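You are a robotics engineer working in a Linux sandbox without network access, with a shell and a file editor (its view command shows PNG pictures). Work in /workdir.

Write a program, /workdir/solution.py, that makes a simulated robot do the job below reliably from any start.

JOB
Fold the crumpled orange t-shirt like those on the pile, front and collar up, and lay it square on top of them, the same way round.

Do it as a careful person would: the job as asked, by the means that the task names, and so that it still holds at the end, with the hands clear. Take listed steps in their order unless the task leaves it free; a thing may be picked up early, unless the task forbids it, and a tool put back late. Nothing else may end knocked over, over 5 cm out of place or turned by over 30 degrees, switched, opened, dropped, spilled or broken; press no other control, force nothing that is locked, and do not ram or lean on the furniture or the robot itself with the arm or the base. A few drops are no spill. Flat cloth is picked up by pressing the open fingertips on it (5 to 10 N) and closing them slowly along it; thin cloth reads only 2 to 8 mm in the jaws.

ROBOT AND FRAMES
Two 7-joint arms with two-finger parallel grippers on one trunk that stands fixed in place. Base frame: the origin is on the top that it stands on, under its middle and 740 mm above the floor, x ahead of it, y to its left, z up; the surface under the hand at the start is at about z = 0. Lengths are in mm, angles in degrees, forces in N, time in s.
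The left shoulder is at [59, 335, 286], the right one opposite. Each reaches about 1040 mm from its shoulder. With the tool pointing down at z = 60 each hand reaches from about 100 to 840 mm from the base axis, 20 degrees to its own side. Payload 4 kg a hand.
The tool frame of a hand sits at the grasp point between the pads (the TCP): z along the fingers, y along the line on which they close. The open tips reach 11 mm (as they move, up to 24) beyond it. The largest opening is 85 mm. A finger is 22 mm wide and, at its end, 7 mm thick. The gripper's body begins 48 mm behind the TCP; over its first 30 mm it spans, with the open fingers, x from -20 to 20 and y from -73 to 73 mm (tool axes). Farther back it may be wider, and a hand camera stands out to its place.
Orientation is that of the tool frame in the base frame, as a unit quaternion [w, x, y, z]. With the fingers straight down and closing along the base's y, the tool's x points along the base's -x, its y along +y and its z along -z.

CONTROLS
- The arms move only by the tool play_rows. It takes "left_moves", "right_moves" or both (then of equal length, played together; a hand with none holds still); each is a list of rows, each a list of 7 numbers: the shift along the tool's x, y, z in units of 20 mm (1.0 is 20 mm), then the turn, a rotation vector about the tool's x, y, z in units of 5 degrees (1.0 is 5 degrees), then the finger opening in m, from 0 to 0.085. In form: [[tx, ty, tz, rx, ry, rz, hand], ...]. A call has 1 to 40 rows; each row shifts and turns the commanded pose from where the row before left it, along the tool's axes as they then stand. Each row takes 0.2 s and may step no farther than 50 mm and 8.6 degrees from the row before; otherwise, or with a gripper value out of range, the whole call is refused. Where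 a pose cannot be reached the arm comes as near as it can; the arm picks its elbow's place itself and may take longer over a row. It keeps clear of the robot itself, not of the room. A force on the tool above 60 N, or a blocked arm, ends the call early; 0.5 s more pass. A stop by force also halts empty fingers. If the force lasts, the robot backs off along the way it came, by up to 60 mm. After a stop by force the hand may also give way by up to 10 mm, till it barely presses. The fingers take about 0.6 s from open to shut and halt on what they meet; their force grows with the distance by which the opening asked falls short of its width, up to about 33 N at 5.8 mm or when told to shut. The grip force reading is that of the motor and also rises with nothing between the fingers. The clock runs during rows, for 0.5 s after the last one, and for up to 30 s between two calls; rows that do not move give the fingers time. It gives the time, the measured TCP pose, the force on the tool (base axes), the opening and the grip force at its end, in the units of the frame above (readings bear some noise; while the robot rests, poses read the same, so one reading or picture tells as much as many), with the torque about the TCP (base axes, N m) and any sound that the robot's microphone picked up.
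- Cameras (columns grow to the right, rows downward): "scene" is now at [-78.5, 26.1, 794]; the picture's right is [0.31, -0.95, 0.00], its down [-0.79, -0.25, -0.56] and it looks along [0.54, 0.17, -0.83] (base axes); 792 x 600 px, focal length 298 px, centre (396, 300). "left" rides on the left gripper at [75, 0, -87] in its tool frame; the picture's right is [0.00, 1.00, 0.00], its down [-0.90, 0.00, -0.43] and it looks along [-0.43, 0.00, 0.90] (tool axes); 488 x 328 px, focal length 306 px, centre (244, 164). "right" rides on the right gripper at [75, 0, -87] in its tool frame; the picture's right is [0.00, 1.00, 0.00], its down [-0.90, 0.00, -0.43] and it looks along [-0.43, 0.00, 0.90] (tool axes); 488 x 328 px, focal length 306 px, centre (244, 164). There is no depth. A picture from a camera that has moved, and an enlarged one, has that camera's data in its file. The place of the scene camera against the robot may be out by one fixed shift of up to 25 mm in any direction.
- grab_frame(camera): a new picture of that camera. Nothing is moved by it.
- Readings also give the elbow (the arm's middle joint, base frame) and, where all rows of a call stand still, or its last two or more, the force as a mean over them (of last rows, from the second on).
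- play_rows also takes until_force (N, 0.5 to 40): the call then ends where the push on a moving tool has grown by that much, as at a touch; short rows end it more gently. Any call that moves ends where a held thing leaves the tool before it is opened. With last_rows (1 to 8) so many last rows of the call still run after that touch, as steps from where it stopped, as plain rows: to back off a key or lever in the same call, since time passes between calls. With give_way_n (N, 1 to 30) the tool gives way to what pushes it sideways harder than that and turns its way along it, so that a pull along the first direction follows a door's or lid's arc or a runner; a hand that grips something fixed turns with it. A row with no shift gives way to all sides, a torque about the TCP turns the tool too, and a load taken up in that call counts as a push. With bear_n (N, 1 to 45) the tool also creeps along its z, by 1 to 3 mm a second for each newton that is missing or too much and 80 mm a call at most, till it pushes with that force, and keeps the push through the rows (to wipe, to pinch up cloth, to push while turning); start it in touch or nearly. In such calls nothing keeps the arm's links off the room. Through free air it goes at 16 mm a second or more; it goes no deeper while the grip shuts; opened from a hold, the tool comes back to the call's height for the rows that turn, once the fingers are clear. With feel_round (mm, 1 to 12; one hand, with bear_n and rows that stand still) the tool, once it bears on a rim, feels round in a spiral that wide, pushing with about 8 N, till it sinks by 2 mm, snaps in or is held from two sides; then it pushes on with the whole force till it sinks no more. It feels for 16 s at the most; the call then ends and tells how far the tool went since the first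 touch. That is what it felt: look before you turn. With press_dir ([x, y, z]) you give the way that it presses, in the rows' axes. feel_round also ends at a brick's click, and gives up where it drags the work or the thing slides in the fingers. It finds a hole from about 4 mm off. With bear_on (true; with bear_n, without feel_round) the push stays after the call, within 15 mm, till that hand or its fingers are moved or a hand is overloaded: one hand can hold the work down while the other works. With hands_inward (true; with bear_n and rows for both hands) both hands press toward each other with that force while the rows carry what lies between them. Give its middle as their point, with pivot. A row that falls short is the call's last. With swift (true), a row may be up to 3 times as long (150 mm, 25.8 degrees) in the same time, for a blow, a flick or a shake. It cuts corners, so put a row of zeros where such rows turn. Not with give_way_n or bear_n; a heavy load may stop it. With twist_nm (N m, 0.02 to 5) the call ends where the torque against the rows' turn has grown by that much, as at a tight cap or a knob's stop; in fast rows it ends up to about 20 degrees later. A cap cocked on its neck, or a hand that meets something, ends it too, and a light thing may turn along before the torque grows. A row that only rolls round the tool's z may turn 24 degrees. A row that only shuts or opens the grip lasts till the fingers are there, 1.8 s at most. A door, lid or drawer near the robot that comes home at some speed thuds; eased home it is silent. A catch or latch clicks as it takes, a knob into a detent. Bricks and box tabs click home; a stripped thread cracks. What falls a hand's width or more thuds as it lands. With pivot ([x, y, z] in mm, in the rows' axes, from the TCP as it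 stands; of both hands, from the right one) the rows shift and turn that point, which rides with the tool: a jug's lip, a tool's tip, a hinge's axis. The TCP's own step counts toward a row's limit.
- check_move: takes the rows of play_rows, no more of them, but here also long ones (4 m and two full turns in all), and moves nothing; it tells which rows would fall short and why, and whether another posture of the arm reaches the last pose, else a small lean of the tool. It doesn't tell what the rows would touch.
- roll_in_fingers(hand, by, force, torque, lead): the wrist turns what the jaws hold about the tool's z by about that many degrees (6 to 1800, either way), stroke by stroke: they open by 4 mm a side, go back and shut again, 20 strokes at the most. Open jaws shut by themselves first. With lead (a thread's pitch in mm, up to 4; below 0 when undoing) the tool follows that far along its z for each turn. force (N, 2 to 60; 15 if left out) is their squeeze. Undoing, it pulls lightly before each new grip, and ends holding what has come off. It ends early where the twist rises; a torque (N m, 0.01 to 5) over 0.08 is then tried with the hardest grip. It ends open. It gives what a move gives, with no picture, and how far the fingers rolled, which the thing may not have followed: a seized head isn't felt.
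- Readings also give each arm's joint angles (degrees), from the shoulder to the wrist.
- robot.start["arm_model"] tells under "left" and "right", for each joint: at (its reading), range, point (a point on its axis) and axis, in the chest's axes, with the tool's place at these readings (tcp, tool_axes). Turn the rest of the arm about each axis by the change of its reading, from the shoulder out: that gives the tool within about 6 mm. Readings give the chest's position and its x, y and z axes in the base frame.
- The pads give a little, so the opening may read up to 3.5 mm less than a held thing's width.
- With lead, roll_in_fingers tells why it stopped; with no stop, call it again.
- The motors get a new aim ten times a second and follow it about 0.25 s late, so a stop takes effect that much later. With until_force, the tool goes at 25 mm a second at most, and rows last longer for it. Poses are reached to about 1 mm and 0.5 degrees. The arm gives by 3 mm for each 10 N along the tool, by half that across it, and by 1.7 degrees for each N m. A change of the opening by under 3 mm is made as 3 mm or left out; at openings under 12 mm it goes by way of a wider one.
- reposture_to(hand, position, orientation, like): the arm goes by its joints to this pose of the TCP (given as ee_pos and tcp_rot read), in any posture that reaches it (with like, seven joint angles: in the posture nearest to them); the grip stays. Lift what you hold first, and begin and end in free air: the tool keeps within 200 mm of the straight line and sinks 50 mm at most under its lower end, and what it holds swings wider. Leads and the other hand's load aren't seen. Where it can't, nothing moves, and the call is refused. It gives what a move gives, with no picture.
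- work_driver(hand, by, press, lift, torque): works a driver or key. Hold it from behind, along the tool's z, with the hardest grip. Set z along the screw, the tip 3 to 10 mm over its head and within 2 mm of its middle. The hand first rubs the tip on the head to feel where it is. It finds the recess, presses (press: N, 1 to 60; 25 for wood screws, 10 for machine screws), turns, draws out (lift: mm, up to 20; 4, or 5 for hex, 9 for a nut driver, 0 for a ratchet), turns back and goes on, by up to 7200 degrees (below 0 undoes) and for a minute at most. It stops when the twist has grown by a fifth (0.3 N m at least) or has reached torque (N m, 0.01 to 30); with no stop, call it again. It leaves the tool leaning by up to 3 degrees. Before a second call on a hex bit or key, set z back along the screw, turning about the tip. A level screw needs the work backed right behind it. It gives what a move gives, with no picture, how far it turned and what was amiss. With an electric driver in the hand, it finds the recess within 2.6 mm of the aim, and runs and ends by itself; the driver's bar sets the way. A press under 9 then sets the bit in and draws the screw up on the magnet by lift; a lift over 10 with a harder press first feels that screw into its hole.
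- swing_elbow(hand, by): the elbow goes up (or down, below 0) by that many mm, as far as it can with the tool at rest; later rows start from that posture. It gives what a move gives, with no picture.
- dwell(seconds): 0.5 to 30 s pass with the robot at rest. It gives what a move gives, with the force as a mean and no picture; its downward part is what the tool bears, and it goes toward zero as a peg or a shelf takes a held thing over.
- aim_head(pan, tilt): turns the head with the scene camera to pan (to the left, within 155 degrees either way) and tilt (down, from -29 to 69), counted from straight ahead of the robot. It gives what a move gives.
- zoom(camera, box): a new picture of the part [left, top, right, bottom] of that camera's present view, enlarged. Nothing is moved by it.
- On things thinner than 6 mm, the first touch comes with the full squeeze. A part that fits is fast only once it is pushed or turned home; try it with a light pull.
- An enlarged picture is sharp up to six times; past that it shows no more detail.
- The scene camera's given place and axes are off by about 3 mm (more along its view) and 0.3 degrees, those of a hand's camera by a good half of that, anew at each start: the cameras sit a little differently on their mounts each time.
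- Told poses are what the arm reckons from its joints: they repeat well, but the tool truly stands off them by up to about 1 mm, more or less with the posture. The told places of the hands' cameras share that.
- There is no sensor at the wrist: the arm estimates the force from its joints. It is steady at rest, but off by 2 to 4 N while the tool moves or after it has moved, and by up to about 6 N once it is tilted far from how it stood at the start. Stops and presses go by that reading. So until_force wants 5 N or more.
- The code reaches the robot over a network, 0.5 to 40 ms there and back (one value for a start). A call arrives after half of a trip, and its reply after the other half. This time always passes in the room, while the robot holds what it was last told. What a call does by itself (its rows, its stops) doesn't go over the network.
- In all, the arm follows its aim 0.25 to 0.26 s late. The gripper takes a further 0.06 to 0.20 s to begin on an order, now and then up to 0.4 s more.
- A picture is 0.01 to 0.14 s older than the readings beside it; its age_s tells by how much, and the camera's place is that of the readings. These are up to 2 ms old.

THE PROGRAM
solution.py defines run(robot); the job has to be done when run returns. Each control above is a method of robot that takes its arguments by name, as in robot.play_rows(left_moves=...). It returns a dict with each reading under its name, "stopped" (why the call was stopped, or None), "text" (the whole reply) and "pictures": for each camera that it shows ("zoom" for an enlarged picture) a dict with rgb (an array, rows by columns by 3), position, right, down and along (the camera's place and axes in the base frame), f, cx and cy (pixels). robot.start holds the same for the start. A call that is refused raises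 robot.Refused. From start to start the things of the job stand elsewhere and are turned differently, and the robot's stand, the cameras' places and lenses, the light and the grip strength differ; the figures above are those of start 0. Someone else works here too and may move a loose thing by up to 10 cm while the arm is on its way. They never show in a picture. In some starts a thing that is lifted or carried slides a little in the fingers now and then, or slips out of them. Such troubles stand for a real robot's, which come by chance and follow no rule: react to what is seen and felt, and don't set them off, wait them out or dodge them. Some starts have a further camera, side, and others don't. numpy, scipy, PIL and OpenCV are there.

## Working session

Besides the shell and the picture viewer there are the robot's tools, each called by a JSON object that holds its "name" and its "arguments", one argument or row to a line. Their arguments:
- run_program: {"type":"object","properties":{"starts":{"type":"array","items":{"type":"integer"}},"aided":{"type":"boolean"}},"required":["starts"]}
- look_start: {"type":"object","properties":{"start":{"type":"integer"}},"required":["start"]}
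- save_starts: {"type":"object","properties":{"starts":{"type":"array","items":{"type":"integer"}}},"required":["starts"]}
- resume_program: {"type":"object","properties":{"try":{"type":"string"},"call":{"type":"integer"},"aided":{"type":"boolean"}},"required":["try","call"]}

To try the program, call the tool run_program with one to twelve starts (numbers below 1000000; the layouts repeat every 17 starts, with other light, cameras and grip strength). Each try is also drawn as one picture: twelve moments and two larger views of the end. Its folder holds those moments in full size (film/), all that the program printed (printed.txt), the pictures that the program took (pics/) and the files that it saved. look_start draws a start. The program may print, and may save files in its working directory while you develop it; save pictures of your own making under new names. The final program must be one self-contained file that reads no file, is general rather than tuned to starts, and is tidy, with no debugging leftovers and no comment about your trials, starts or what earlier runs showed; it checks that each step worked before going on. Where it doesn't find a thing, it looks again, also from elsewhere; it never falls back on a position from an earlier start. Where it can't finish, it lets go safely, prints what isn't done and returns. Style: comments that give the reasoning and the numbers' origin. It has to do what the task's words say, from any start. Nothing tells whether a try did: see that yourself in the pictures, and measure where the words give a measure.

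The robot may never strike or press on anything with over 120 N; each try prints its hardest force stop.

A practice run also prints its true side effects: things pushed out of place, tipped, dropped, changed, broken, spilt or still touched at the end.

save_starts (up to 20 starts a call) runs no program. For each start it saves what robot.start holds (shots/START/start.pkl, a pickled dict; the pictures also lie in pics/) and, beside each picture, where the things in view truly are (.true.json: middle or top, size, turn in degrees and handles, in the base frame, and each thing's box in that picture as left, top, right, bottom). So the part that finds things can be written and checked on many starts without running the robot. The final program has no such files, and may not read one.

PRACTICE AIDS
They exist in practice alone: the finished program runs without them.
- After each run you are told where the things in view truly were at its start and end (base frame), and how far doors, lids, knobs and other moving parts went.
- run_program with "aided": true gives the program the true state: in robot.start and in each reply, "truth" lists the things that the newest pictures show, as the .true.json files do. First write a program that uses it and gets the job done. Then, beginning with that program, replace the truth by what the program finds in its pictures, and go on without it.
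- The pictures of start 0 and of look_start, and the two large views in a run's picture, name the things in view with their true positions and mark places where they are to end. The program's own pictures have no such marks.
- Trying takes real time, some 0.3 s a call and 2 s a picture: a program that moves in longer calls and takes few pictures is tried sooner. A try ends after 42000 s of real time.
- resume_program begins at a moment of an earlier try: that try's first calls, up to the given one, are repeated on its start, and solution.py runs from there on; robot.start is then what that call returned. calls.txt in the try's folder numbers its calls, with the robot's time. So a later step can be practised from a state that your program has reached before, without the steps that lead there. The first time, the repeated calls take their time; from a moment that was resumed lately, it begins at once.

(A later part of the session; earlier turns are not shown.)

```bash
cd /workdir/dev; wc -l src/*; cat src/a_*.py src/b_*.py src/c_*.py
```

```text
   98 src/a_geom.py
  187 src/b_arm.py
  136 src/c_robot.py
  146 src/d_view.py
  141 src/e_room.py
  292 src/f_plan.py
  123 src/g_shirt.py
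  278 src/h_hands.py
  252 src/i_job.py
 1653 total
"""Fold a crumpled t-shirt with two arms and lay it square on its pile.

Lengths are in mm and angles in degrees, in the robot's base frame.
"""
from contextlib import suppress

import cv2
import numpy as np
from scipy import ndimage
from scipy.spatial.transform import Rotation

HANDS = ('left', 'right')
OTHER = {'left': 'right', 'right': 'left'}


class Trouble(Exception):
    """A step did not work; the caller lets go, looks again and starts over."""


# ---------------------------------------------------------------- geometry
# A frame is (x, y, turn) on the table.  A pose is seven numbers: the point
# between the fingertips (3), the bearing in which the hand camera stands out,
# the tilt of the fingers from straight down (a vector, 2) and the opening.

def unit(angle):
    return np.stack([np.cos(np.radians(angle)), np.sin(np.radians(angle))], -1)


def bearing(v):
    return np.degrees(np.arctan2(v[..., 1], v[..., 0]))


def wrap(angle, period=360):
    return (angle + period / 2) % period - period / 2


def length(v):
    return np.sqrt(dot(v, v))


def dot(a, b):
    return np.einsum('...i,...i->...', a, b)


def at(xy, z):
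    xy = np.asarray(xy, float)
    return np.concatenate([xy, np.broadcast_to(z, xy.shape[:-1])[..., None]], -1)


def turned(v, angle):
    v, (c, s) = np.asarray(v, float), np.moveaxis(unit(angle), -1, 0)
    return np.stack([c * v[..., 0] - s * v[..., 1], s * v[..., 0] + c * v[..., 1]], -1)


def to_world(frame, xy):
    return frame[..., :2] + turned(xy, frame[..., 2])


def to_local(frame, xy):
    return turned(xy - frame[..., :2], -frame[..., 2])


def pose(xy, z, camera, tilt=(0, 0), opening=0):
    return np.array([*xy, z, camera, *tilt, opening], float)


def placed(frame, local):
    """Poses given in a frame, as poses in the base frame."""
    xy = to_world(frame, local[..., :2])
    out = np.array(np.broadcast_to(local, xy.shape[:-1] + (7,)))
    out[..., :2], out[..., 4:6] = xy, turned(local[..., 4:6], frame[..., 2])
    out[..., 3] += frame[..., 2]
    return out


def changed(old, shift=(0, 0), z=None, opening=None):
    new = old.copy()
    new[:2] += shift
    new[2] = old[2] if z is None else z
    new[6] = old[6] if opening is None else opening
    return new


def grid(*axes):
    return np.stack(np.meshgrid(*axes, indexing='ij'), -1).reshape(-1, len(axes)).astype(float)


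def border(corners, step):
    """Points along a closed polygon, at most `step` apart."""
    corners = np.asarray(corners, float)
    return np.concatenate([np.linspace(a, b, int(length(b - a) // step) + 1, endpoint=False)
                           for a, b in zip(corners, np.roll(corners, -1, 0))])


def box(half_x, y0, y1):
    return np.array([(-half_x, y0), (half_x, y0), (half_x, y1), (-half_x, y1)], float)


# --------------------------------------------------------------- arm model
# Shoulders and link lengths are those of the robot's arm model.  Each arm is
# kept in an upright plane, elbow up, and is wrapped in balls for clearance.
SHOULDER = {'left': np.array([60., 330, 286]), 'right': np.array([60., -330, 286])}
UPPER_ARM, FOREARM, WRIST_TO_TCP = 421, 314, 310
CAMERA_AT = np.array([75., 0, -87])
BALLS = np.array([50, 50, 50, 48, 48, 46, 45, 40, 26, 26, 28, 28], float)
STRAY = np.array([7, 14, 20, 10] + [0] * 8)     # the elbow does not quite keep to that plane
ELBOW, WRIST = 2, 4            # the numbers of their balls
POSTS = ((60, 330, 50, 330), (60, -330, 50, 330), (0, 0, 42, 200), (-40, 0, 40, 900))  # x, y, radius, top
SHELF_HEIGHT, SHELF_DEPTH = 775, 195   # room left for what hangs on a wall above the work
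LIMIT = 9                      # each term of the strain reaches this at its hard limit


def tip_length(opening):
    """The fingertips swing forward as they close: 11 mm past the TCP open, 24 mm shut."""
    return np.interp(opening, [20, 40, 60, 85], [24, 22.8, 19, 11])


def tool_axes(poses):
    tilt = np.radians(poses[..., 4:6])
    size = length(tilt)
    z = at(tilt * np.sinc(size / np.pi)[..., None], -np.cos(size))
    level = at(unit(poses[..., 3]), 0)
    x = level - (dot(level, z) / (1 + np.cos(size)))[..., None] * (z - [0, 0, 1])
    return x, np.cross(z, x), z


def tool_frame(poses):
    """TCP and rotation matrix of poses."""
    x, y, z = tool_axes(poses)
    return poses[..., :3] - tip_length(poses[..., 6:]) * z, np.stack([x, y, z], -1)


def heading(hand, point):
    return bearing(point[..., :2] - SHOULDER[hand][:2])


def around(hand, angle, radius):
    return SHOULDER[hand][:2] + unit(angle) * np.asarray(radius)[..., None]


def excess(value, easy, hard):
    """0 up to the easy value, LIMIT at the hard one, and steep beyond that."""
    share = np.maximum((value - easy) / (hard - easy), 0)
    return LIMIT * (share ** 2 + 10 * np.maximum(share - 1, 0))


def posture(hand, poses):
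    """Balls round the arm, strain on its joints, and the direction of its forearm with its three bends."""
    x, y, z = tool_axes(poses)
    tcp = poses[..., :3] - tip_length(poses[..., 6:]) * z
    wrist = tcp - WRIST_TO_TCP * z
    line = wrist - SHOULDER[hand]
    reach, radius = length(line), length(line[..., :2]) + 1e-6
    cosine = (UPPER_ARM ** 2 + reach ** 2 - FOREARM ** 2) / (2 * UPPER_ARM * reach)
    rise = np.arctan2(line[..., 2], radius) + np.arccos(np.clip(cosine, -1, 1))
    upper = at(line[..., :2] * (np.cos(rise) / radius)[..., None], np.sin(rise))
    elbow = SHOULDER[hand] + UPPER_ARM * upper
    fore = (wrist - elbow) / length(wrist - elbow)[..., None]
    bends = np.degrees([np.pi / 2 - rise, np.arccos(np.clip(dot(upper, fore), -1, 1)),
                        np.arccos(np.clip(dot(fore, z), -1, 1))])
    roll = np.degrees(np.arctan2(dot(fore, y), dot(fore, x)))
    # The joint ranges allow a reach of 243 to 735, a wrist bend of 117 and a
    # roll of 175.  A straight wrist, or one above the shoulder, is singular, and
    # an upper arm that leans back does not follow when the hand swings round.
    strain = (excess(reach, 700, 730) + excess(reach, 292, 258) + excess(radius, 140, 70) + excess(bends[0], 10, -15)
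              + excess(bends[2], 102, 115) + excess(bends[2], 25, 0) + excess(abs(roll), 150, 175)
              + excess(z[..., 2] - fore[..., 2], -.1, .3))
    spread = (18 + poses[..., 6:] / 3) * y
    balls = np.stack([elbow - 280 * upper, elbow - 140 * upper, elbow, (elbow + wrist) / 2, wrist,
                      tcp - 225 * z, tcp - 150 * z, tcp - 95 * z, tcp - 50 * z + spread, tcp - 50 * z - spread,
                      tcp - 100 * z + 72 * x + 22 * y, tcp - 100 * z + 72 * x - 22 * y], -2)
    return balls, strain, (fore, bends)


def joint_angles(hand, goal):
    """The seven joints' angles at a pose, with the arm in its upright plane."""
    balls, _, (fore, (shoulder, elbow, wrist)) = posture(hand, goal)
    x, y, z = tool_axes(goal)
    turn, sign = heading(hand, balls[WRIST]), -1 if hand == 'left' else 1
    normal = at(unit(turn + 90), 0)
    twist, roll = np.degrees(np.arctan2([z @ normal, fore @ y], [z @ np.cross(normal, fore), fore @ x]))
    return np.array([sign * turn, shoulder, 0, elbow, -sign * twist, wrist, sign * roll])


def strain_of(hand, poses, walls):
    """Balls and strain of poses, counting the walls, the table and the robot's own posts."""
    balls, strain, _ = posture(hand, poses)
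    height = balls[..., 2]
    gap = height - BALLS + 15                       # the table is the best known of them
    for normal, offset in walls:
        to_wall = offset - balls[..., :2] @ normal - BALLS - STRAY
        to_shelf = np.maximum(to_wall - SHELF_DEPTH, SHELF_HEIGHT - height - BALLS) + 20
        gap = np.minimum(gap, np.minimum(to_wall, to_shelf))
    for x, y, radius, top in POSTS:
        first = WRIST + 1 if y == SHOULDER[hand][1] else 0
        to_post = length(at(balls[..., :2] - (x, y), np.maximum(height - top, 0))) - BALLS - radius
        gap[..., first:] = np.minimum(gap, to_post)[..., first:]
    return balls, strain + excess(gap.min(-1), 50, 5)


def crowding(balls, others):
    """Strain from the nearness of the two arms."""
    balls, others, radii = (part.astype(np.float32) for part in (balls, others, BALLS))
    square = (dot(balls, balls)[..., :, None] + dot(others, others)[..., None, :]
              - 2 * balls @ np.swapaxes(others, -1, -2))
    gap = np.sqrt(np.maximum(square, 0)) - (radii[:, None] + radii)
    return excess(gap.reshape(*gap.shape[:-2], -1).min(-1), 45, 5)


def with_tilts(poses, tilts):
    out = np.array(np.broadcast_to(poses[..., None, :], poses.shape[:-1] + (tilts.shape[-2], 7)))
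    out[..., 4:6] += tilts
    return out


def eased(hand, poses, walls, keep, over=None):
    """Each pose with the `keep` extra tilts that suit the arm best; their balls and their strain.

    Fingers that are to pinch come down from the poses `over` these.  They may tip
    only about the line on which they close, so that both still meet the table.
    """
    if over is not None:
        amounts = np.array([0, 7, -7, 14, -14, 22, -22])
        tilts, price = amounts[:, None] * unit(poses[..., 3:4]), (amounts / 14) ** 2
    else:
        amounts = np.array([(0, 0), (15, 0), (30, 0), (45, 0), (58, 0), (-15, 0), (-30, 0),
                            (0, 18), (0, -18), (30, 25), (30, -25)])
        tilts, price = turned(amounts, heading(hand, poses)[..., None]), (length(amounts) / 40) ** 2
    options = with_tilts(poses, tilts)
    balls, strain = strain_of(hand, options, walls)
    if over is not None:
        strain = np.maximum(strain, strain_of(hand, with_tilts(over, tilts), walls)[1])
    best = (*np.indices(strain.shape[:-1] + (keep,))[:-1], np.argsort(strain + price)[..., :keep])
    return options[best], balls[best], (strain + price)[best]


TILTS = np.array(sorted((t for t in grid(*[np.arange(-64, 65, 8)] * 2) if length(t) < 66), key=length))
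TILT_CHANGE = (length(TILTS[:, None] - TILTS) / 16) ** 2


def relieved(tracks, walls, still, exact):
    """Tilt the hands along their tracks so that the arms reach and keep clear.

    The tilts are chosen for a whole track at once (dynamic programming), one arm
    after the other.  Returns the tracks and the worst strain left on them.
    """
    tracks, moving = dict(tracks), [h for h in HANDS if h not in still]
    options = {h: with_tilts(tracks[h], TILTS) for h in moving}
    fits = {h: strain_of(h, options[h], walls) for h in moving}
    for turn, hand in enumerate(moving + moving[:-1]):
        balls, strain = fits[hand]
        if turn or len(moving) == 1:
            strain = strain + crowding(balls, posture(OTHER[hand], tracks[OTHER[hand]])[0][:, None])
        cost = strain + (length(TILTS) / 40) ** 2
        cost[0, 1:] = 1e9
        cost[-1, 1:] += 1e9 * exact
        total, came = cost[0], []
        for row in cost[1:]:
            through = total + TILT_CHANGE
            came.append(through.argmin(1))
            total = through.min(1) + row
        choice = [total.argmin()]
        for back in came[::-1]:
            choice.insert(0, back[choice[0]])
        tilt = TILTS[choice]
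        tilt[1:-1] = (tilt[:-2] + 2 * tilt[1:-1] + tilt[2:]) / 4
        tracks[hand] = options[hand][:, 0].copy()
        tracks[hand][:, 4:6] += tilt
    fits = {h: strain_of(h, tracks[h], walls) for h in HANDS}
    strain = np.maximum(np.max([fits[h][1] for h in moving], 0), crowding(fits['left'][0], fits['right'][0]))
    return tracks, strain[1:].max() - max(strain[0] - LIMIT / 2, 0)   # a way out of a tight spot is allowed


def paced(tracks, step, turn=8.):
    """Resample both tracks so that no row shifts by more than `step` or turns by more than `turn`."""
    effort = 1e-6
    for track in tracks.values():
        tcp, axes = tool_frame(track)
        angle = np.degrees(Rotation.from_matrix(np.swapaxes(axes[:-1], 1, 2) @ axes[1:]).magnitude())
        effort = np.maximum(effort, np.maximum(length(np.diff(tcp, axis=0)) / step, angle / turn))
    clock = np.r_[0, np.cumsum(effort)]
    times = np.linspace(0, clock[-1], int(clock[-1]) + 2)
    return {h: np.stack([np.interp(times, clock, column) for column in track.T], 1) for h, track in tracks.items()}


# ------------------------------------------------------------------ motion
CLEAR = 95        # fingertip height for travel: above the pile, the heap and a low basket
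OPEN = 85


def lookout(hand, angle, radius, z, lean):
    """An open hand that points and looks away from its shoulder."""
    return pose(around(hand, angle, radius), z, angle, unit(angle) * lean, OPEN)


class Arms:
    """Moves the two hands through poses and checks that they got there."""

    def __init__(self, robot):
        self.robot, self.walls, self.pose = robot, [], {}
        self.reading = robot.start
        for hand in HANDS:
            opening = self.reading[hand + '_opening']
            self.pose[hand] = pose((0, 0), 0, 0, opening=min(opening, OPEN) if opening > 15 else 0)
        self.take(robot.start)

    def measured(self, hand):
        w, x, y, z = self.reading[hand + '_tcp_rot']
        return np.array(self.reading[hand + '_ee_pos'], float), Rotation.from_quat([x, y, z, w]).as_matrix()

    def take(self, reply):
        """Note a reply; the poses then are the measured ones."""
        self.reading = reply
        for hand in HANDS:
            tcp, axes = self.measured(hand)
            x, z, opening = axes[:, 0], axes[:, 2], self.pose[hand][6]
            level = x + x[2] / (1 - z[2]) * (z - [0, 0, 1])
            tip = tcp + tip_length(opening) * z
            camera = heading(hand, tip) + wrap(bearing(level) - heading(hand, tip))
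            tilt = unit(bearing(z)) * np.degrees(np.arccos(min(-z[2], 1)))
            self.pose[hand] = pose(tip[:2], tip[2], camera, tilt, opening)

    def play(self, tracks, **options):
        """Play poses, one to a row."""
        for first in range(0, len(next(iter(tracks.values()))), 40):
            moves = {}
            for hand, track in tracks.items():
                track = np.array(track[first:first + 40])
                tcp, axes = (np.concatenate([[now], rest]) for now, rest in zip(self.measured(hand), tool_frame(track)))
                back = np.swapaxes(axes[:-1], 1, 2)
                shift = (back @ np.diff(tcp, axis=0)[..., None])[..., 0]
                turn = Rotation.from_matrix(back @ axes[1:]).as_rotvec(degrees=True)
                moves[hand + '_moves'] = np.c_[shift / 20, turn / 5, np.clip(track[:, 6], 0, OPEN) / 1000].tolist()
                self.pose[hand] = track[-1]
            aims = dict(self.pose)
            try:
                self.take(self.robot.play_rows(**moves, **options))
            except self.robot.Refused as refusal:
                self.take(self.reading)
                raise Trouble(f'a move was refused: {refusal}')
            if options:
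                return bool(self.reading['stopped'])
            if self.reading['stopped'] or any(length(aims[h][:3] - self.pose[h][:3]) > 15 for h in tracks):
                raise Trouble(f"a move ended early: {self.reading['stopped'] or 'a hand fell short'}")

    def plan(self, ways, step, exact=False):
        """Rows through the given poses, and their worst strain."""
        count = len(next(iter(ways.values())))
        tracks = {h: np.array([self.pose[h], *ways.get(h, [self.pose[h]] * count)]) for h in HANDS}
        for hand, track in tracks.items():
            # The camera's bearing is counted from the arm's heading, so that the
            # wrist never rolls through its stop.
            course = np.unwrap(heading(hand, track), period=360)
            track[:, 3] = course + wrap(track[:, 3] - course)
        tracks, strain = relieved(paced(tracks, 45, 12), self.walls, [h for h in HANDS if h not in ways], exact)
        return {h: track[1:] for h, track in paced(tracks, step).items() if h in ways}, strain

    def move(self, ways, step=46, **options):
        """Go through poses; the openings change evenly on the way."""
        tracks, strain = self.plan(ways, step)
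        if strain > 2 * LIMIT:
            raise Trouble('the arms cannot follow a move')
        return self.play(tracks, **options)

    def travel(self, goals, detour=True):
        """Bring empty hands to poses: up and round their own shoulders, if need be one after the other or by a detour."""
        def swing(hand, pull):
            start, goal = self.pose[hand], goals[hand]
            start = changed(start, z=max(start[2], CLEAR - 5))
            share = np.linspace(0, 1, 7)
            course = np.array([heading(hand, p) for p in (start, goal)])
            radius = np.array([length(p[:2] - SHOULDER[hand][:2]) for p in (start, goal)])
            way = np.linspace(start, goal, 7)
            angle = np.interp(share, (0, 1), course)
            way[:, :2] = around(hand, angle, np.interp(share, (0, 1), radius) * (1 - pull * np.sin(np.pi * share)))
            way[:, 3] = angle + np.interp(share, (0, 1), wrap([start[3], goal[3]] - course))
            way[:, 2] += 250 * max(pull, 0) * np.sin(np.pi * share)
            return list(way)

        self.level_elbows()
        best = None
        for pull, first in [(p, f) for f in (None, *goals) for p in (0, .25, -.2)]:
            ways = {h: swing(h, pull) for h in goals}
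            if first:
                ways = {h: way + way[-1:] * 7 if h == first else way[:1] * 7 + way for h, way in ways.items()}
            tracks, strain = self.plan(ways, 46, exact=True)
            if best is None or strain < best[1] - 1:
                best = tracks, strain
            if strain < LIMIT / 2:
                break
        if best[1] > LIMIT and detour:
            self.travel({h: lookout(h, 0, 370, 300, 10) for h in HANDS}, False)
            return self.travel(goals, False)
        if best[1] > 2 * LIMIT:
            raise Trouble('no free way for the hands')
        self.play(best[0])
        self.level_elbows()

    def straighten(self, hand, goal):
        """Go to a pose by the joints, ending with the arm in its upright plane."""
        tcp, axes = tool_frame(goal)
        x, y, z, w = Rotation.from_matrix(axes).as_quat()
        try:
            self.take(self.robot.reposture_to(hand=hand, position=tcp.tolist(), orientation=np.array([w, x, y, z]).tolist(),
                                              like=joint_angles(hand, goal).tolist()))
        except self.robot.Refused as refusal:
            raise Trouble(f'an arm could not be straightened: {refusal}')

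    def level_elbows(self):
        """An elbow lags whenever its hand swings round, and the lags would add up; bring it back into its plane."""
        for hand in HANDS:
            off = length(self.reading[hand + '_elbow'] - posture(hand, self.pose[hand])[0][ELBOW])
            if off > 40 or abs(self.reading[hand + '_joint angles'][2]) > 35:
                with suppress(Trouble):            # too near the other arm: it is done at the next stop
                    self.straighten(hand, self.pose[hand])

    def holds(self, hand):
        """Shut and empty, the jaws read 0; the thinnest tuft of cloth keeps them 0.3 mm apart."""
        return self.reading[hand + '_opening'] > .15
```

```bash
cd /workdir/dev; cat src/d_*.py src/e_*.py
```

```text
# ------------------------------------------------------------------- views
# All seeing is done with the hand cameras, whose places are known best.  Their
# pictures are mapped onto a plan of the table: row = y, column = x.
CELL, PLAN_ORIGIN, PLAN_SIZE = 2., np.array([-600., -1200]), (900, 1200)
# Picture axes in the tool frame: right, down, along.
CAMERA_AXES = np.array([[0, 1, 0], [-.9017, 0, -.4323], [-.4323, 0, .9017]])
FIELD = np.array([.77, .51])       # slopes of the picture's edges, less a small margin


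def cells_to_mm(cells):
    return PLAN_ORIGIN + CELL * np.asarray(cells, float)


def look_up(plan, xy):
    """Values of a plan at points; those outside it get the value at its rim."""
    column, row = np.moveaxis(np.clip(np.rint((xy - PLAN_ORIGIN) / CELL), 0, np.array(PLAN_SIZE) - 1).astype(int), -1, 0)
    return plan[row, column]


def filled(polygon):
    plan = np.zeros(PLAN_SIZE[::-1], np.uint8)
    return cv2.fillPoly(plan, [np.rint((polygon - PLAN_ORIGIN) / CELL).astype(np.int32)], 1) > 0


def distance_to(mask):
    return CELL * np.minimum(cv2.distanceTransform((~mask).astype(np.uint8), cv2.DIST_L2, 5), 1000)


def opened(mask, width):
    """A mask without its parts that are narrower than this."""
    return cv2.morphologyEx(mask.astype(np.uint8), cv2.MORPH_OPEN, np.ones([int(width / CELL) | 1] * 2)) > 0


def outlines(mask, least):
    """Outer outlines of the patches of at least this area, largest first."""
    found = cv2.findContours(mask.astype(np.uint8), cv2.RETR_EXTERNAL, cv2.CHAIN_APPROX_NONE)[0]
    found = sorted(found, key=cv2.contourArea, reverse=True)
    return [cells_to_mm(c[:, 0]) for c in found if cv2.contourArea(c) * CELL ** 2 >= least]


def area(outline):
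    return cv2.contourArea(outline.astype(np.float32))


def covering(hand, poses):
    """Centres and radii of balls that cover an arm; the first seven are its upper arm."""
    balls = posture(hand, poses)[0]
    chain = np.concatenate([np.broadcast_to(SHOULDER[hand], balls[..., :1, :].shape), balls[..., :8, :]], -2)
    _, y, z = tool_axes(poses)
    links = [chain[..., i // 2, :] / 2 + chain[..., (i + 1) // 2, :] / 2 for i in range(17)]
    fingers = [poses[..., :3] - back * z + side * (poses[..., 6:] / 2 + 5) * y for back in (8, 30, 52) for side in (-1, 1)]
    return np.concatenate([np.stack(links + fingers, -2), balls[..., 8:, :]], -2), np.array([62] * 17 + [18] * 6 + [38] * 4)


def blocked(eye, rays, centres, radii):
    """Which lines of sight meet a ball."""
    centres = centres - eye[..., None, :]
    grazing = np.sqrt(np.maximum(dot(centres, centres) - radii ** 2, 0))
    return (rays / length(rays)[..., None] @ np.swapaxes(centres, -1, -2) > grazing[..., None, :]).any(-1)


def unhidden(hand, poses, eye, axes, rays):
    """Which lines of sight of a hand's camera miss its fingers, its arm and the robot's posts."""
    slopes = rays @ np.swapaxes(axes, -1, -2)
    across, down = np.moveaxis(slopes[..., :2] / np.maximum(slopes[..., 2:], 1e-3), -1, 0)
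    # The fingers rise from the lower edge of the picture; their tips are 125 mm from the lens.
    opening = poses[..., 6:]
    beside = abs(across) - opening / 2 / 125 + .01
    hidden = (down > .125 - (OPEN - opening) / 1200) & (beside > 0) & (beside < .08 + down)
    posts = np.array([(x, y, z, radius + 12) for x, y, radius, top in POSTS for z in range(0, top, 35)], float)
    centres, radii = covering(hand, poses)
    return ~(hidden | blocked(eye, rays, posts[:, :3], posts[:, 3]) | blocked(eye, rays, centres[..., :7, :], radii[:7]))


def sights(hand, poses, points):
    """The camera's place at these poses, its rays to the points, and which of them it shows."""
    tcp, tool = tool_frame(poses)
    eye, axes = tcp + tool @ CAMERA_AT, CAMERA_AXES @ np.swapaxes(tool, -1, -2)
    rays = points - eye[..., None, :]
    slopes = rays @ np.swapaxes(axes, -1, -2)
    return eye, rays, (abs(slopes[..., :2]) < FIELD * slopes[..., 2:]).all(-1) & unhidden(hand, poses, eye, axes, rays)


def vantages(hand, centre):
    """Poses all over the hand's reach from which its camera looks at a point of the table."""
    turn, radius, z, roll = grid((-75, -45, -22, 0, 22, 45, 75), range(200, 701, 70), range(250, 571, 80), range(-135, 136, 45)).T
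    course = np.clip(heading(hand, centre) + turn, *{'left': (-70, 115), 'right': (-115, 70)}[hand])    # in front of the posts
    poses = np.c_[around(hand, course, radius), z, course + roll, np.zeros((len(z), 2)), np.full(len(z), OPEN)]
    for _ in range(3):
        tcp, tool = tool_frame(poses)
        eye = tcp + tool @ CAMERA_AT
        away = centre - eye[:, :2]
        # The camera looks 26 degrees toward the fingers; the free part of its picture is 5 degrees above that.
        poses[:, 4:6] = unit(bearing(away)) * np.degrees(np.arctan2(length(away), eye[:, 2]))[:, None] + 21 * unit(poses[:, 3])
    return poses[length(poses[:, 4:6]) < 62]


class View:
    """A picture of a hand camera, without the parts that show the robot itself."""

    def __init__(self, picture, hand, poses):
        self.eye, self.focal = np.array(picture['position'], float), picture['f']
        self.axes = np.array([picture[k] for k in ('right', 'down', 'along')], float)
        # Pixel indices name pixel centres, half a pixel in from the picture's own coordinates.
        self.centre = np.array([picture['cx'], picture['cy']]) - .5
        self.colour = cv2.GaussianBlur(picture['rgb'].astype(np.float32), (0, 0), .8) + 1
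        height, width = self.colour.shape[:2]
        rays = at(grid(range(2, width, 4), range(2, height, 4)) - self.centre, self.focal) @ self.axes
        clear = (unhidden(hand, poses[hand], self.eye, self.axes, rays)
                 & ~blocked(self.eye, rays, *covering(OTHER[hand], poses[OTHER[hand]])))
        clear = clear.reshape(len(range(2, width, 4)), -1).T
        self.valid = cv2.resize(clear.astype(np.float32), (width, height)) > .9
        red, green, blue = np.moveaxis(self.colour, -1, 0)
        # Ratios of the channels hold in light and shade, but not from one light or camera to the next.  The
        # cloth has 27 to 45 % as much blue as red and the table 2.2 times that, so the limit is set between them.
        warm = self.valid & (red > 25) & (green > .42 * red) & (green < .9 * red)
        sure = (blue / red)[warm & (blue < .48 * red)]
        self.orange = warm & (blue < red * (min(1.45 * np.median(sure), .61) if len(sure) > 600 else .48))

    def plan(self, image, height=0):
        """An image of this view on the plan, taken to lie at that height; 0 where it is not seen."""
        steps = np.stack([(CELL, 0, 0), (0, CELL, 0), at(PLAN_ORIGIN, height) - self.eye], 1)
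        lens = np.array([[self.focal, 0, self.centre[0]], [0, self.focal, self.centre[1]], [0, 0, 1]])
        return cv2.warpPerspective(image.astype(np.float32), lens @ self.axes @ steps, PLAN_SIZE,
                                   flags=cv2.INTER_LINEAR | cv2.WARP_INVERSE_MAP)

    def sample(self, image, points):
        """Values of an image at points in the room, and whether the view shows these."""
        slopes = (points - self.eye) @ self.axes.T
        where = (self.centre + self.focal * slopes[:, :2] / np.maximum(slopes[:, 2:], 1)).astype(np.float32)[None]
        values, shown = (cv2.remap(i.astype(np.float32), where, None, cv2.INTER_LINEAR)[0] for i in (image, self.valid))
        return values, shown > .99

    def ground(self):
        """The point of the table's plane behind each pixel."""
        rays = at(np.moveaxis(np.indices(self.valid.shape)[::-1], 0, -1) - self.centre, self.focal) @ self.axes
        return self.eye[:2] - rays[..., :2] * self.eye[2] / np.minimum(rays[..., 2:], -1)

    def shirt(self):
        """The orange cloth with its print and the blur round its edge."""
        return ndimage.maximum_filter(ndimage.binary_fill_holes(self.orange), 19)

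    def seen(self, height=0):
        return self.plan(self.valid, height) > .99


# -------------------------------------------------------------------- room

def blend(views, image_of, height=0):
    """Mean of an image over the views on the plan, and where any of them sees."""
    total, count = 0, 0
    for view in views:
        seen = view.seen(height)
        total, count = total + (view.plan(image_of(view), height).T * seen.T).T, count + seen
    return (total.T / np.maximum(count, 1).T).T, count > 0


def find_table(views):
    """The table's four edges as (outward normal, offset), and those of them that are walls.

    An edge lies in the table's plane, so it falls on the same line in all views,
    and it is darker on its outer side: the floor, or the shadow in the seam to a
    wall.  Beyond a seam it gets bright again, and that tells the walls.
    """
    slope, count = 0, 0
    for view in views:
        shade = cv2.GaussianBlur(view.plan(np.log(view.colour.sum(-1))), (0, 0), 1.5)
        seen = cv2.erode(view.seen().astype(np.uint8), np.ones((11, 11)))
        slope, count = slope + np.stack(np.gradient(shade)[::-1], -1) * seen[..., None], count + seen
    darker = -slope / np.maximum(count, 1)[..., None] / CELL
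    rows, columns = np.nonzero(length(darker) > .008)       # 0.8 % a mm: above stains and soft shadows
    points, normals = cells_to_mm(np.c_[columns, rows]), bearing(darker[rows, columns])
    feet = np.array(POSTS, float)[:3, :2]

    def line(angle):
        offsets = points[abs(wrap(normals - angle)) < 12] @ unit(angle)
        votes, bins = np.histogram(offsets, np.arange((feet @ unit(angle)).max() + 35, 1500, 4))
        votes = np.convolve(votes, (1, 2, 1), 'same')
        return votes.max(), bins[votes.argmax()] + 2

    turn = max(np.arange(0, 90, .5), key=lambda a: sum(line(a + side)[0] for side in (0, 90, 180, 270)))
    edges = [(unit(turn + side), line(turn + side)[1]) for side in (0, 90, 180, 270)]
    corners = np.array([n * d + m * e for (n, d), (m, e) in zip(edges, edges[1:] + edges[:1])])
    light, seen = blend(views, lambda view: view.colour.sum(-1))
    walls = []
    for (normal, offset), a, b in zip(edges, np.roll(corners, 1, 0), corners):
        spots = np.linspace(a, b, 60)[:, None] + np.array([4, 8, 12, 60])[:, None] * normal
        values = look_up(light, spots)[look_up(seen, spots).all(1)]
        if len(values) > 10 and np.median(values[:, :3].min(1) / values[:, 3]) < .85:
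            walls.append((normal, offset + 8))
    return corners, walls


def rectangle(outline, near):
    """Frame at the centre of the least rectangle round an outline, turned least from `near`; its size."""
    centre, _, angle = cv2.minAreaRect(outline.astype(np.float32))
    frame = np.array([*centre, near + wrap(angle - near, 90)])
    return frame, np.ptp(to_local(frame, outline), axis=0)


class Pile:
    """The folded shirts: a frame at their middle with y toward the collar, their size and height."""

    def __init__(self, frame, size, top):
        self.frame, self.size, self.top = frame, size, top

    def local(self, margin=0):
        half = self.size / 2 + margin
        return box(half[0], -half[1], half[1])

    def outline(self, margin=0):
        return to_world(self.frame, self.local(margin))


class Room:
    """The table, its walls, and what stands on it apart from the orange shirt."""

    def __init__(self, views):
        self.corners, self.walls = find_table(views)
        self.top = filled(self.corners)
        self.to_edge = distance_to(~self.top) - distance_to(self.top)
        # What the survey could not see counts as taken, except right round the robot's own posts.
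        self.things = np.zeros_like(self.top)
        posts = np.any([filled(box(105, -105, 105) + (x, y)) for x, y, _, _ in POSTS[:3]], 0)
        self.blind = opened(self.top & ~np.any([view.seen() for view in views], 0) & ~posts, 50)
        self.note(views)

    def tint(self, view):
        """Colour of each pixel as against the bare table's, whatever the light and the camera's cast."""
        tint = np.log(view.colour[..., ::2] / view.colour[..., 1:2])
        on_table = look_up(self.top, view.ground()) & view.valid & ~view.orange
        if on_table.sum() < 2000:
            return np.zeros_like(tint)
        light = view.colour.sum(-1)
        return tint - np.median(tint[on_table & (light >= np.median(light[on_table]))], 0)

    def foreign(self, views, height):
        """Where the views show something that is not the table, and where the shirt does not hide that.

        The table's own tint varies by 0.05; a pale blue basket differs from it by 0.2.
        """
        other = blend(views, lambda view: (length(self.tint(view)) > .13) & ~view.shirt(), height)[0]
        shown = blend(views, lambda view: ~view.shirt(), height)[0]
        return opened((other > shown / 2) & (shown > .3) & (self.to_edge > 12), 14), shown > .3

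    def note(self, views):
        """Bring the plan of the things up to date where these views see."""
        foreign, shown = self.foreign(views, 20)
        self.things = opened(np.where(shown, foreign, self.things), 14)
        self.outlines = [cv2.convexHull(o.astype(np.float32))[:, 0].astype(float) for o in outlines(self.things, 2500)]
        self.to_things = distance_to(np.any([self.blind] + [filled(o) for o in self.outlines], 0))

    def cramp(self, cloth):
        """How tight it is for cloth to lie at these points."""
        to_posts = np.min([length(cloth - (x, y)) - radius for x, y, radius, _ in POSTS[:3]], 0)
        return (excess(look_up(self.to_edge, cloth).min(-1), 45, -5) + excess(to_posts.min(-1), 45, 5)
                + excess(look_up(self.to_things, cloth).min(-1), 70, 15))

    def pile_outline(self):
        """The thing whose size is most like that of a shirt folded in thirds and in half."""
        misfits = [abs(np.log(np.sort(rectangle(o, 0)[1]) / (.58 * 2 * HEM, NECK[1] / 2))).max() for o in self.outlines]
        return self.outlines[np.argmin(misfits)] if misfits and min(misfits) < .25 else None

    def measure_pile(self, view, near, top):
        """The top shirt of the pile, from a view that shows all four sides; None if it does not."""
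        tint = view.plan(self.tint(view), top - 6)        # its rounded rim lies a little below its top
        seen = view.seen(top - 6)
        known = filled(near) & seen & (length(tint) > .13)
        if known.sum() * CELL ** 2 < 5000:
            return None
        colour = np.median(tint[known], 0)
        same = opened(seen & (length(tint - colour) < length(colour) / 2) & (self.to_edge > 0), 6)
        found = [o for o in outlines(same, 15000) if length(o.mean(0) - near.mean(0)) < 200]
        if not found or np.mean(look_up(distance_to(~seen), found[0]) < 6) > .15:       # a whole side is 22 %
            return None
        frame, size = rectangle(found[0], 0)
        if size[0] > size[1]:
            frame, size = rectangle(found[0], frame[2] + 90)
        # A print sits on the chest, and that lies toward the fold, away from the collar.
        printed = (distance_to(~filled(found[0])) > 8) & ~same
        if printed.sum() * CELL ** 2 < 300:
            return None
        if to_local(frame, cells_to_mm(np.argwhere(printed)[:, ::-1])).mean(0)[1] > 0:
            frame[2] = wrap(frame[2] + 180)
        return Pile(frame, size + 6, top)                 # the rim's last 3 mm are lost in its shadow
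```

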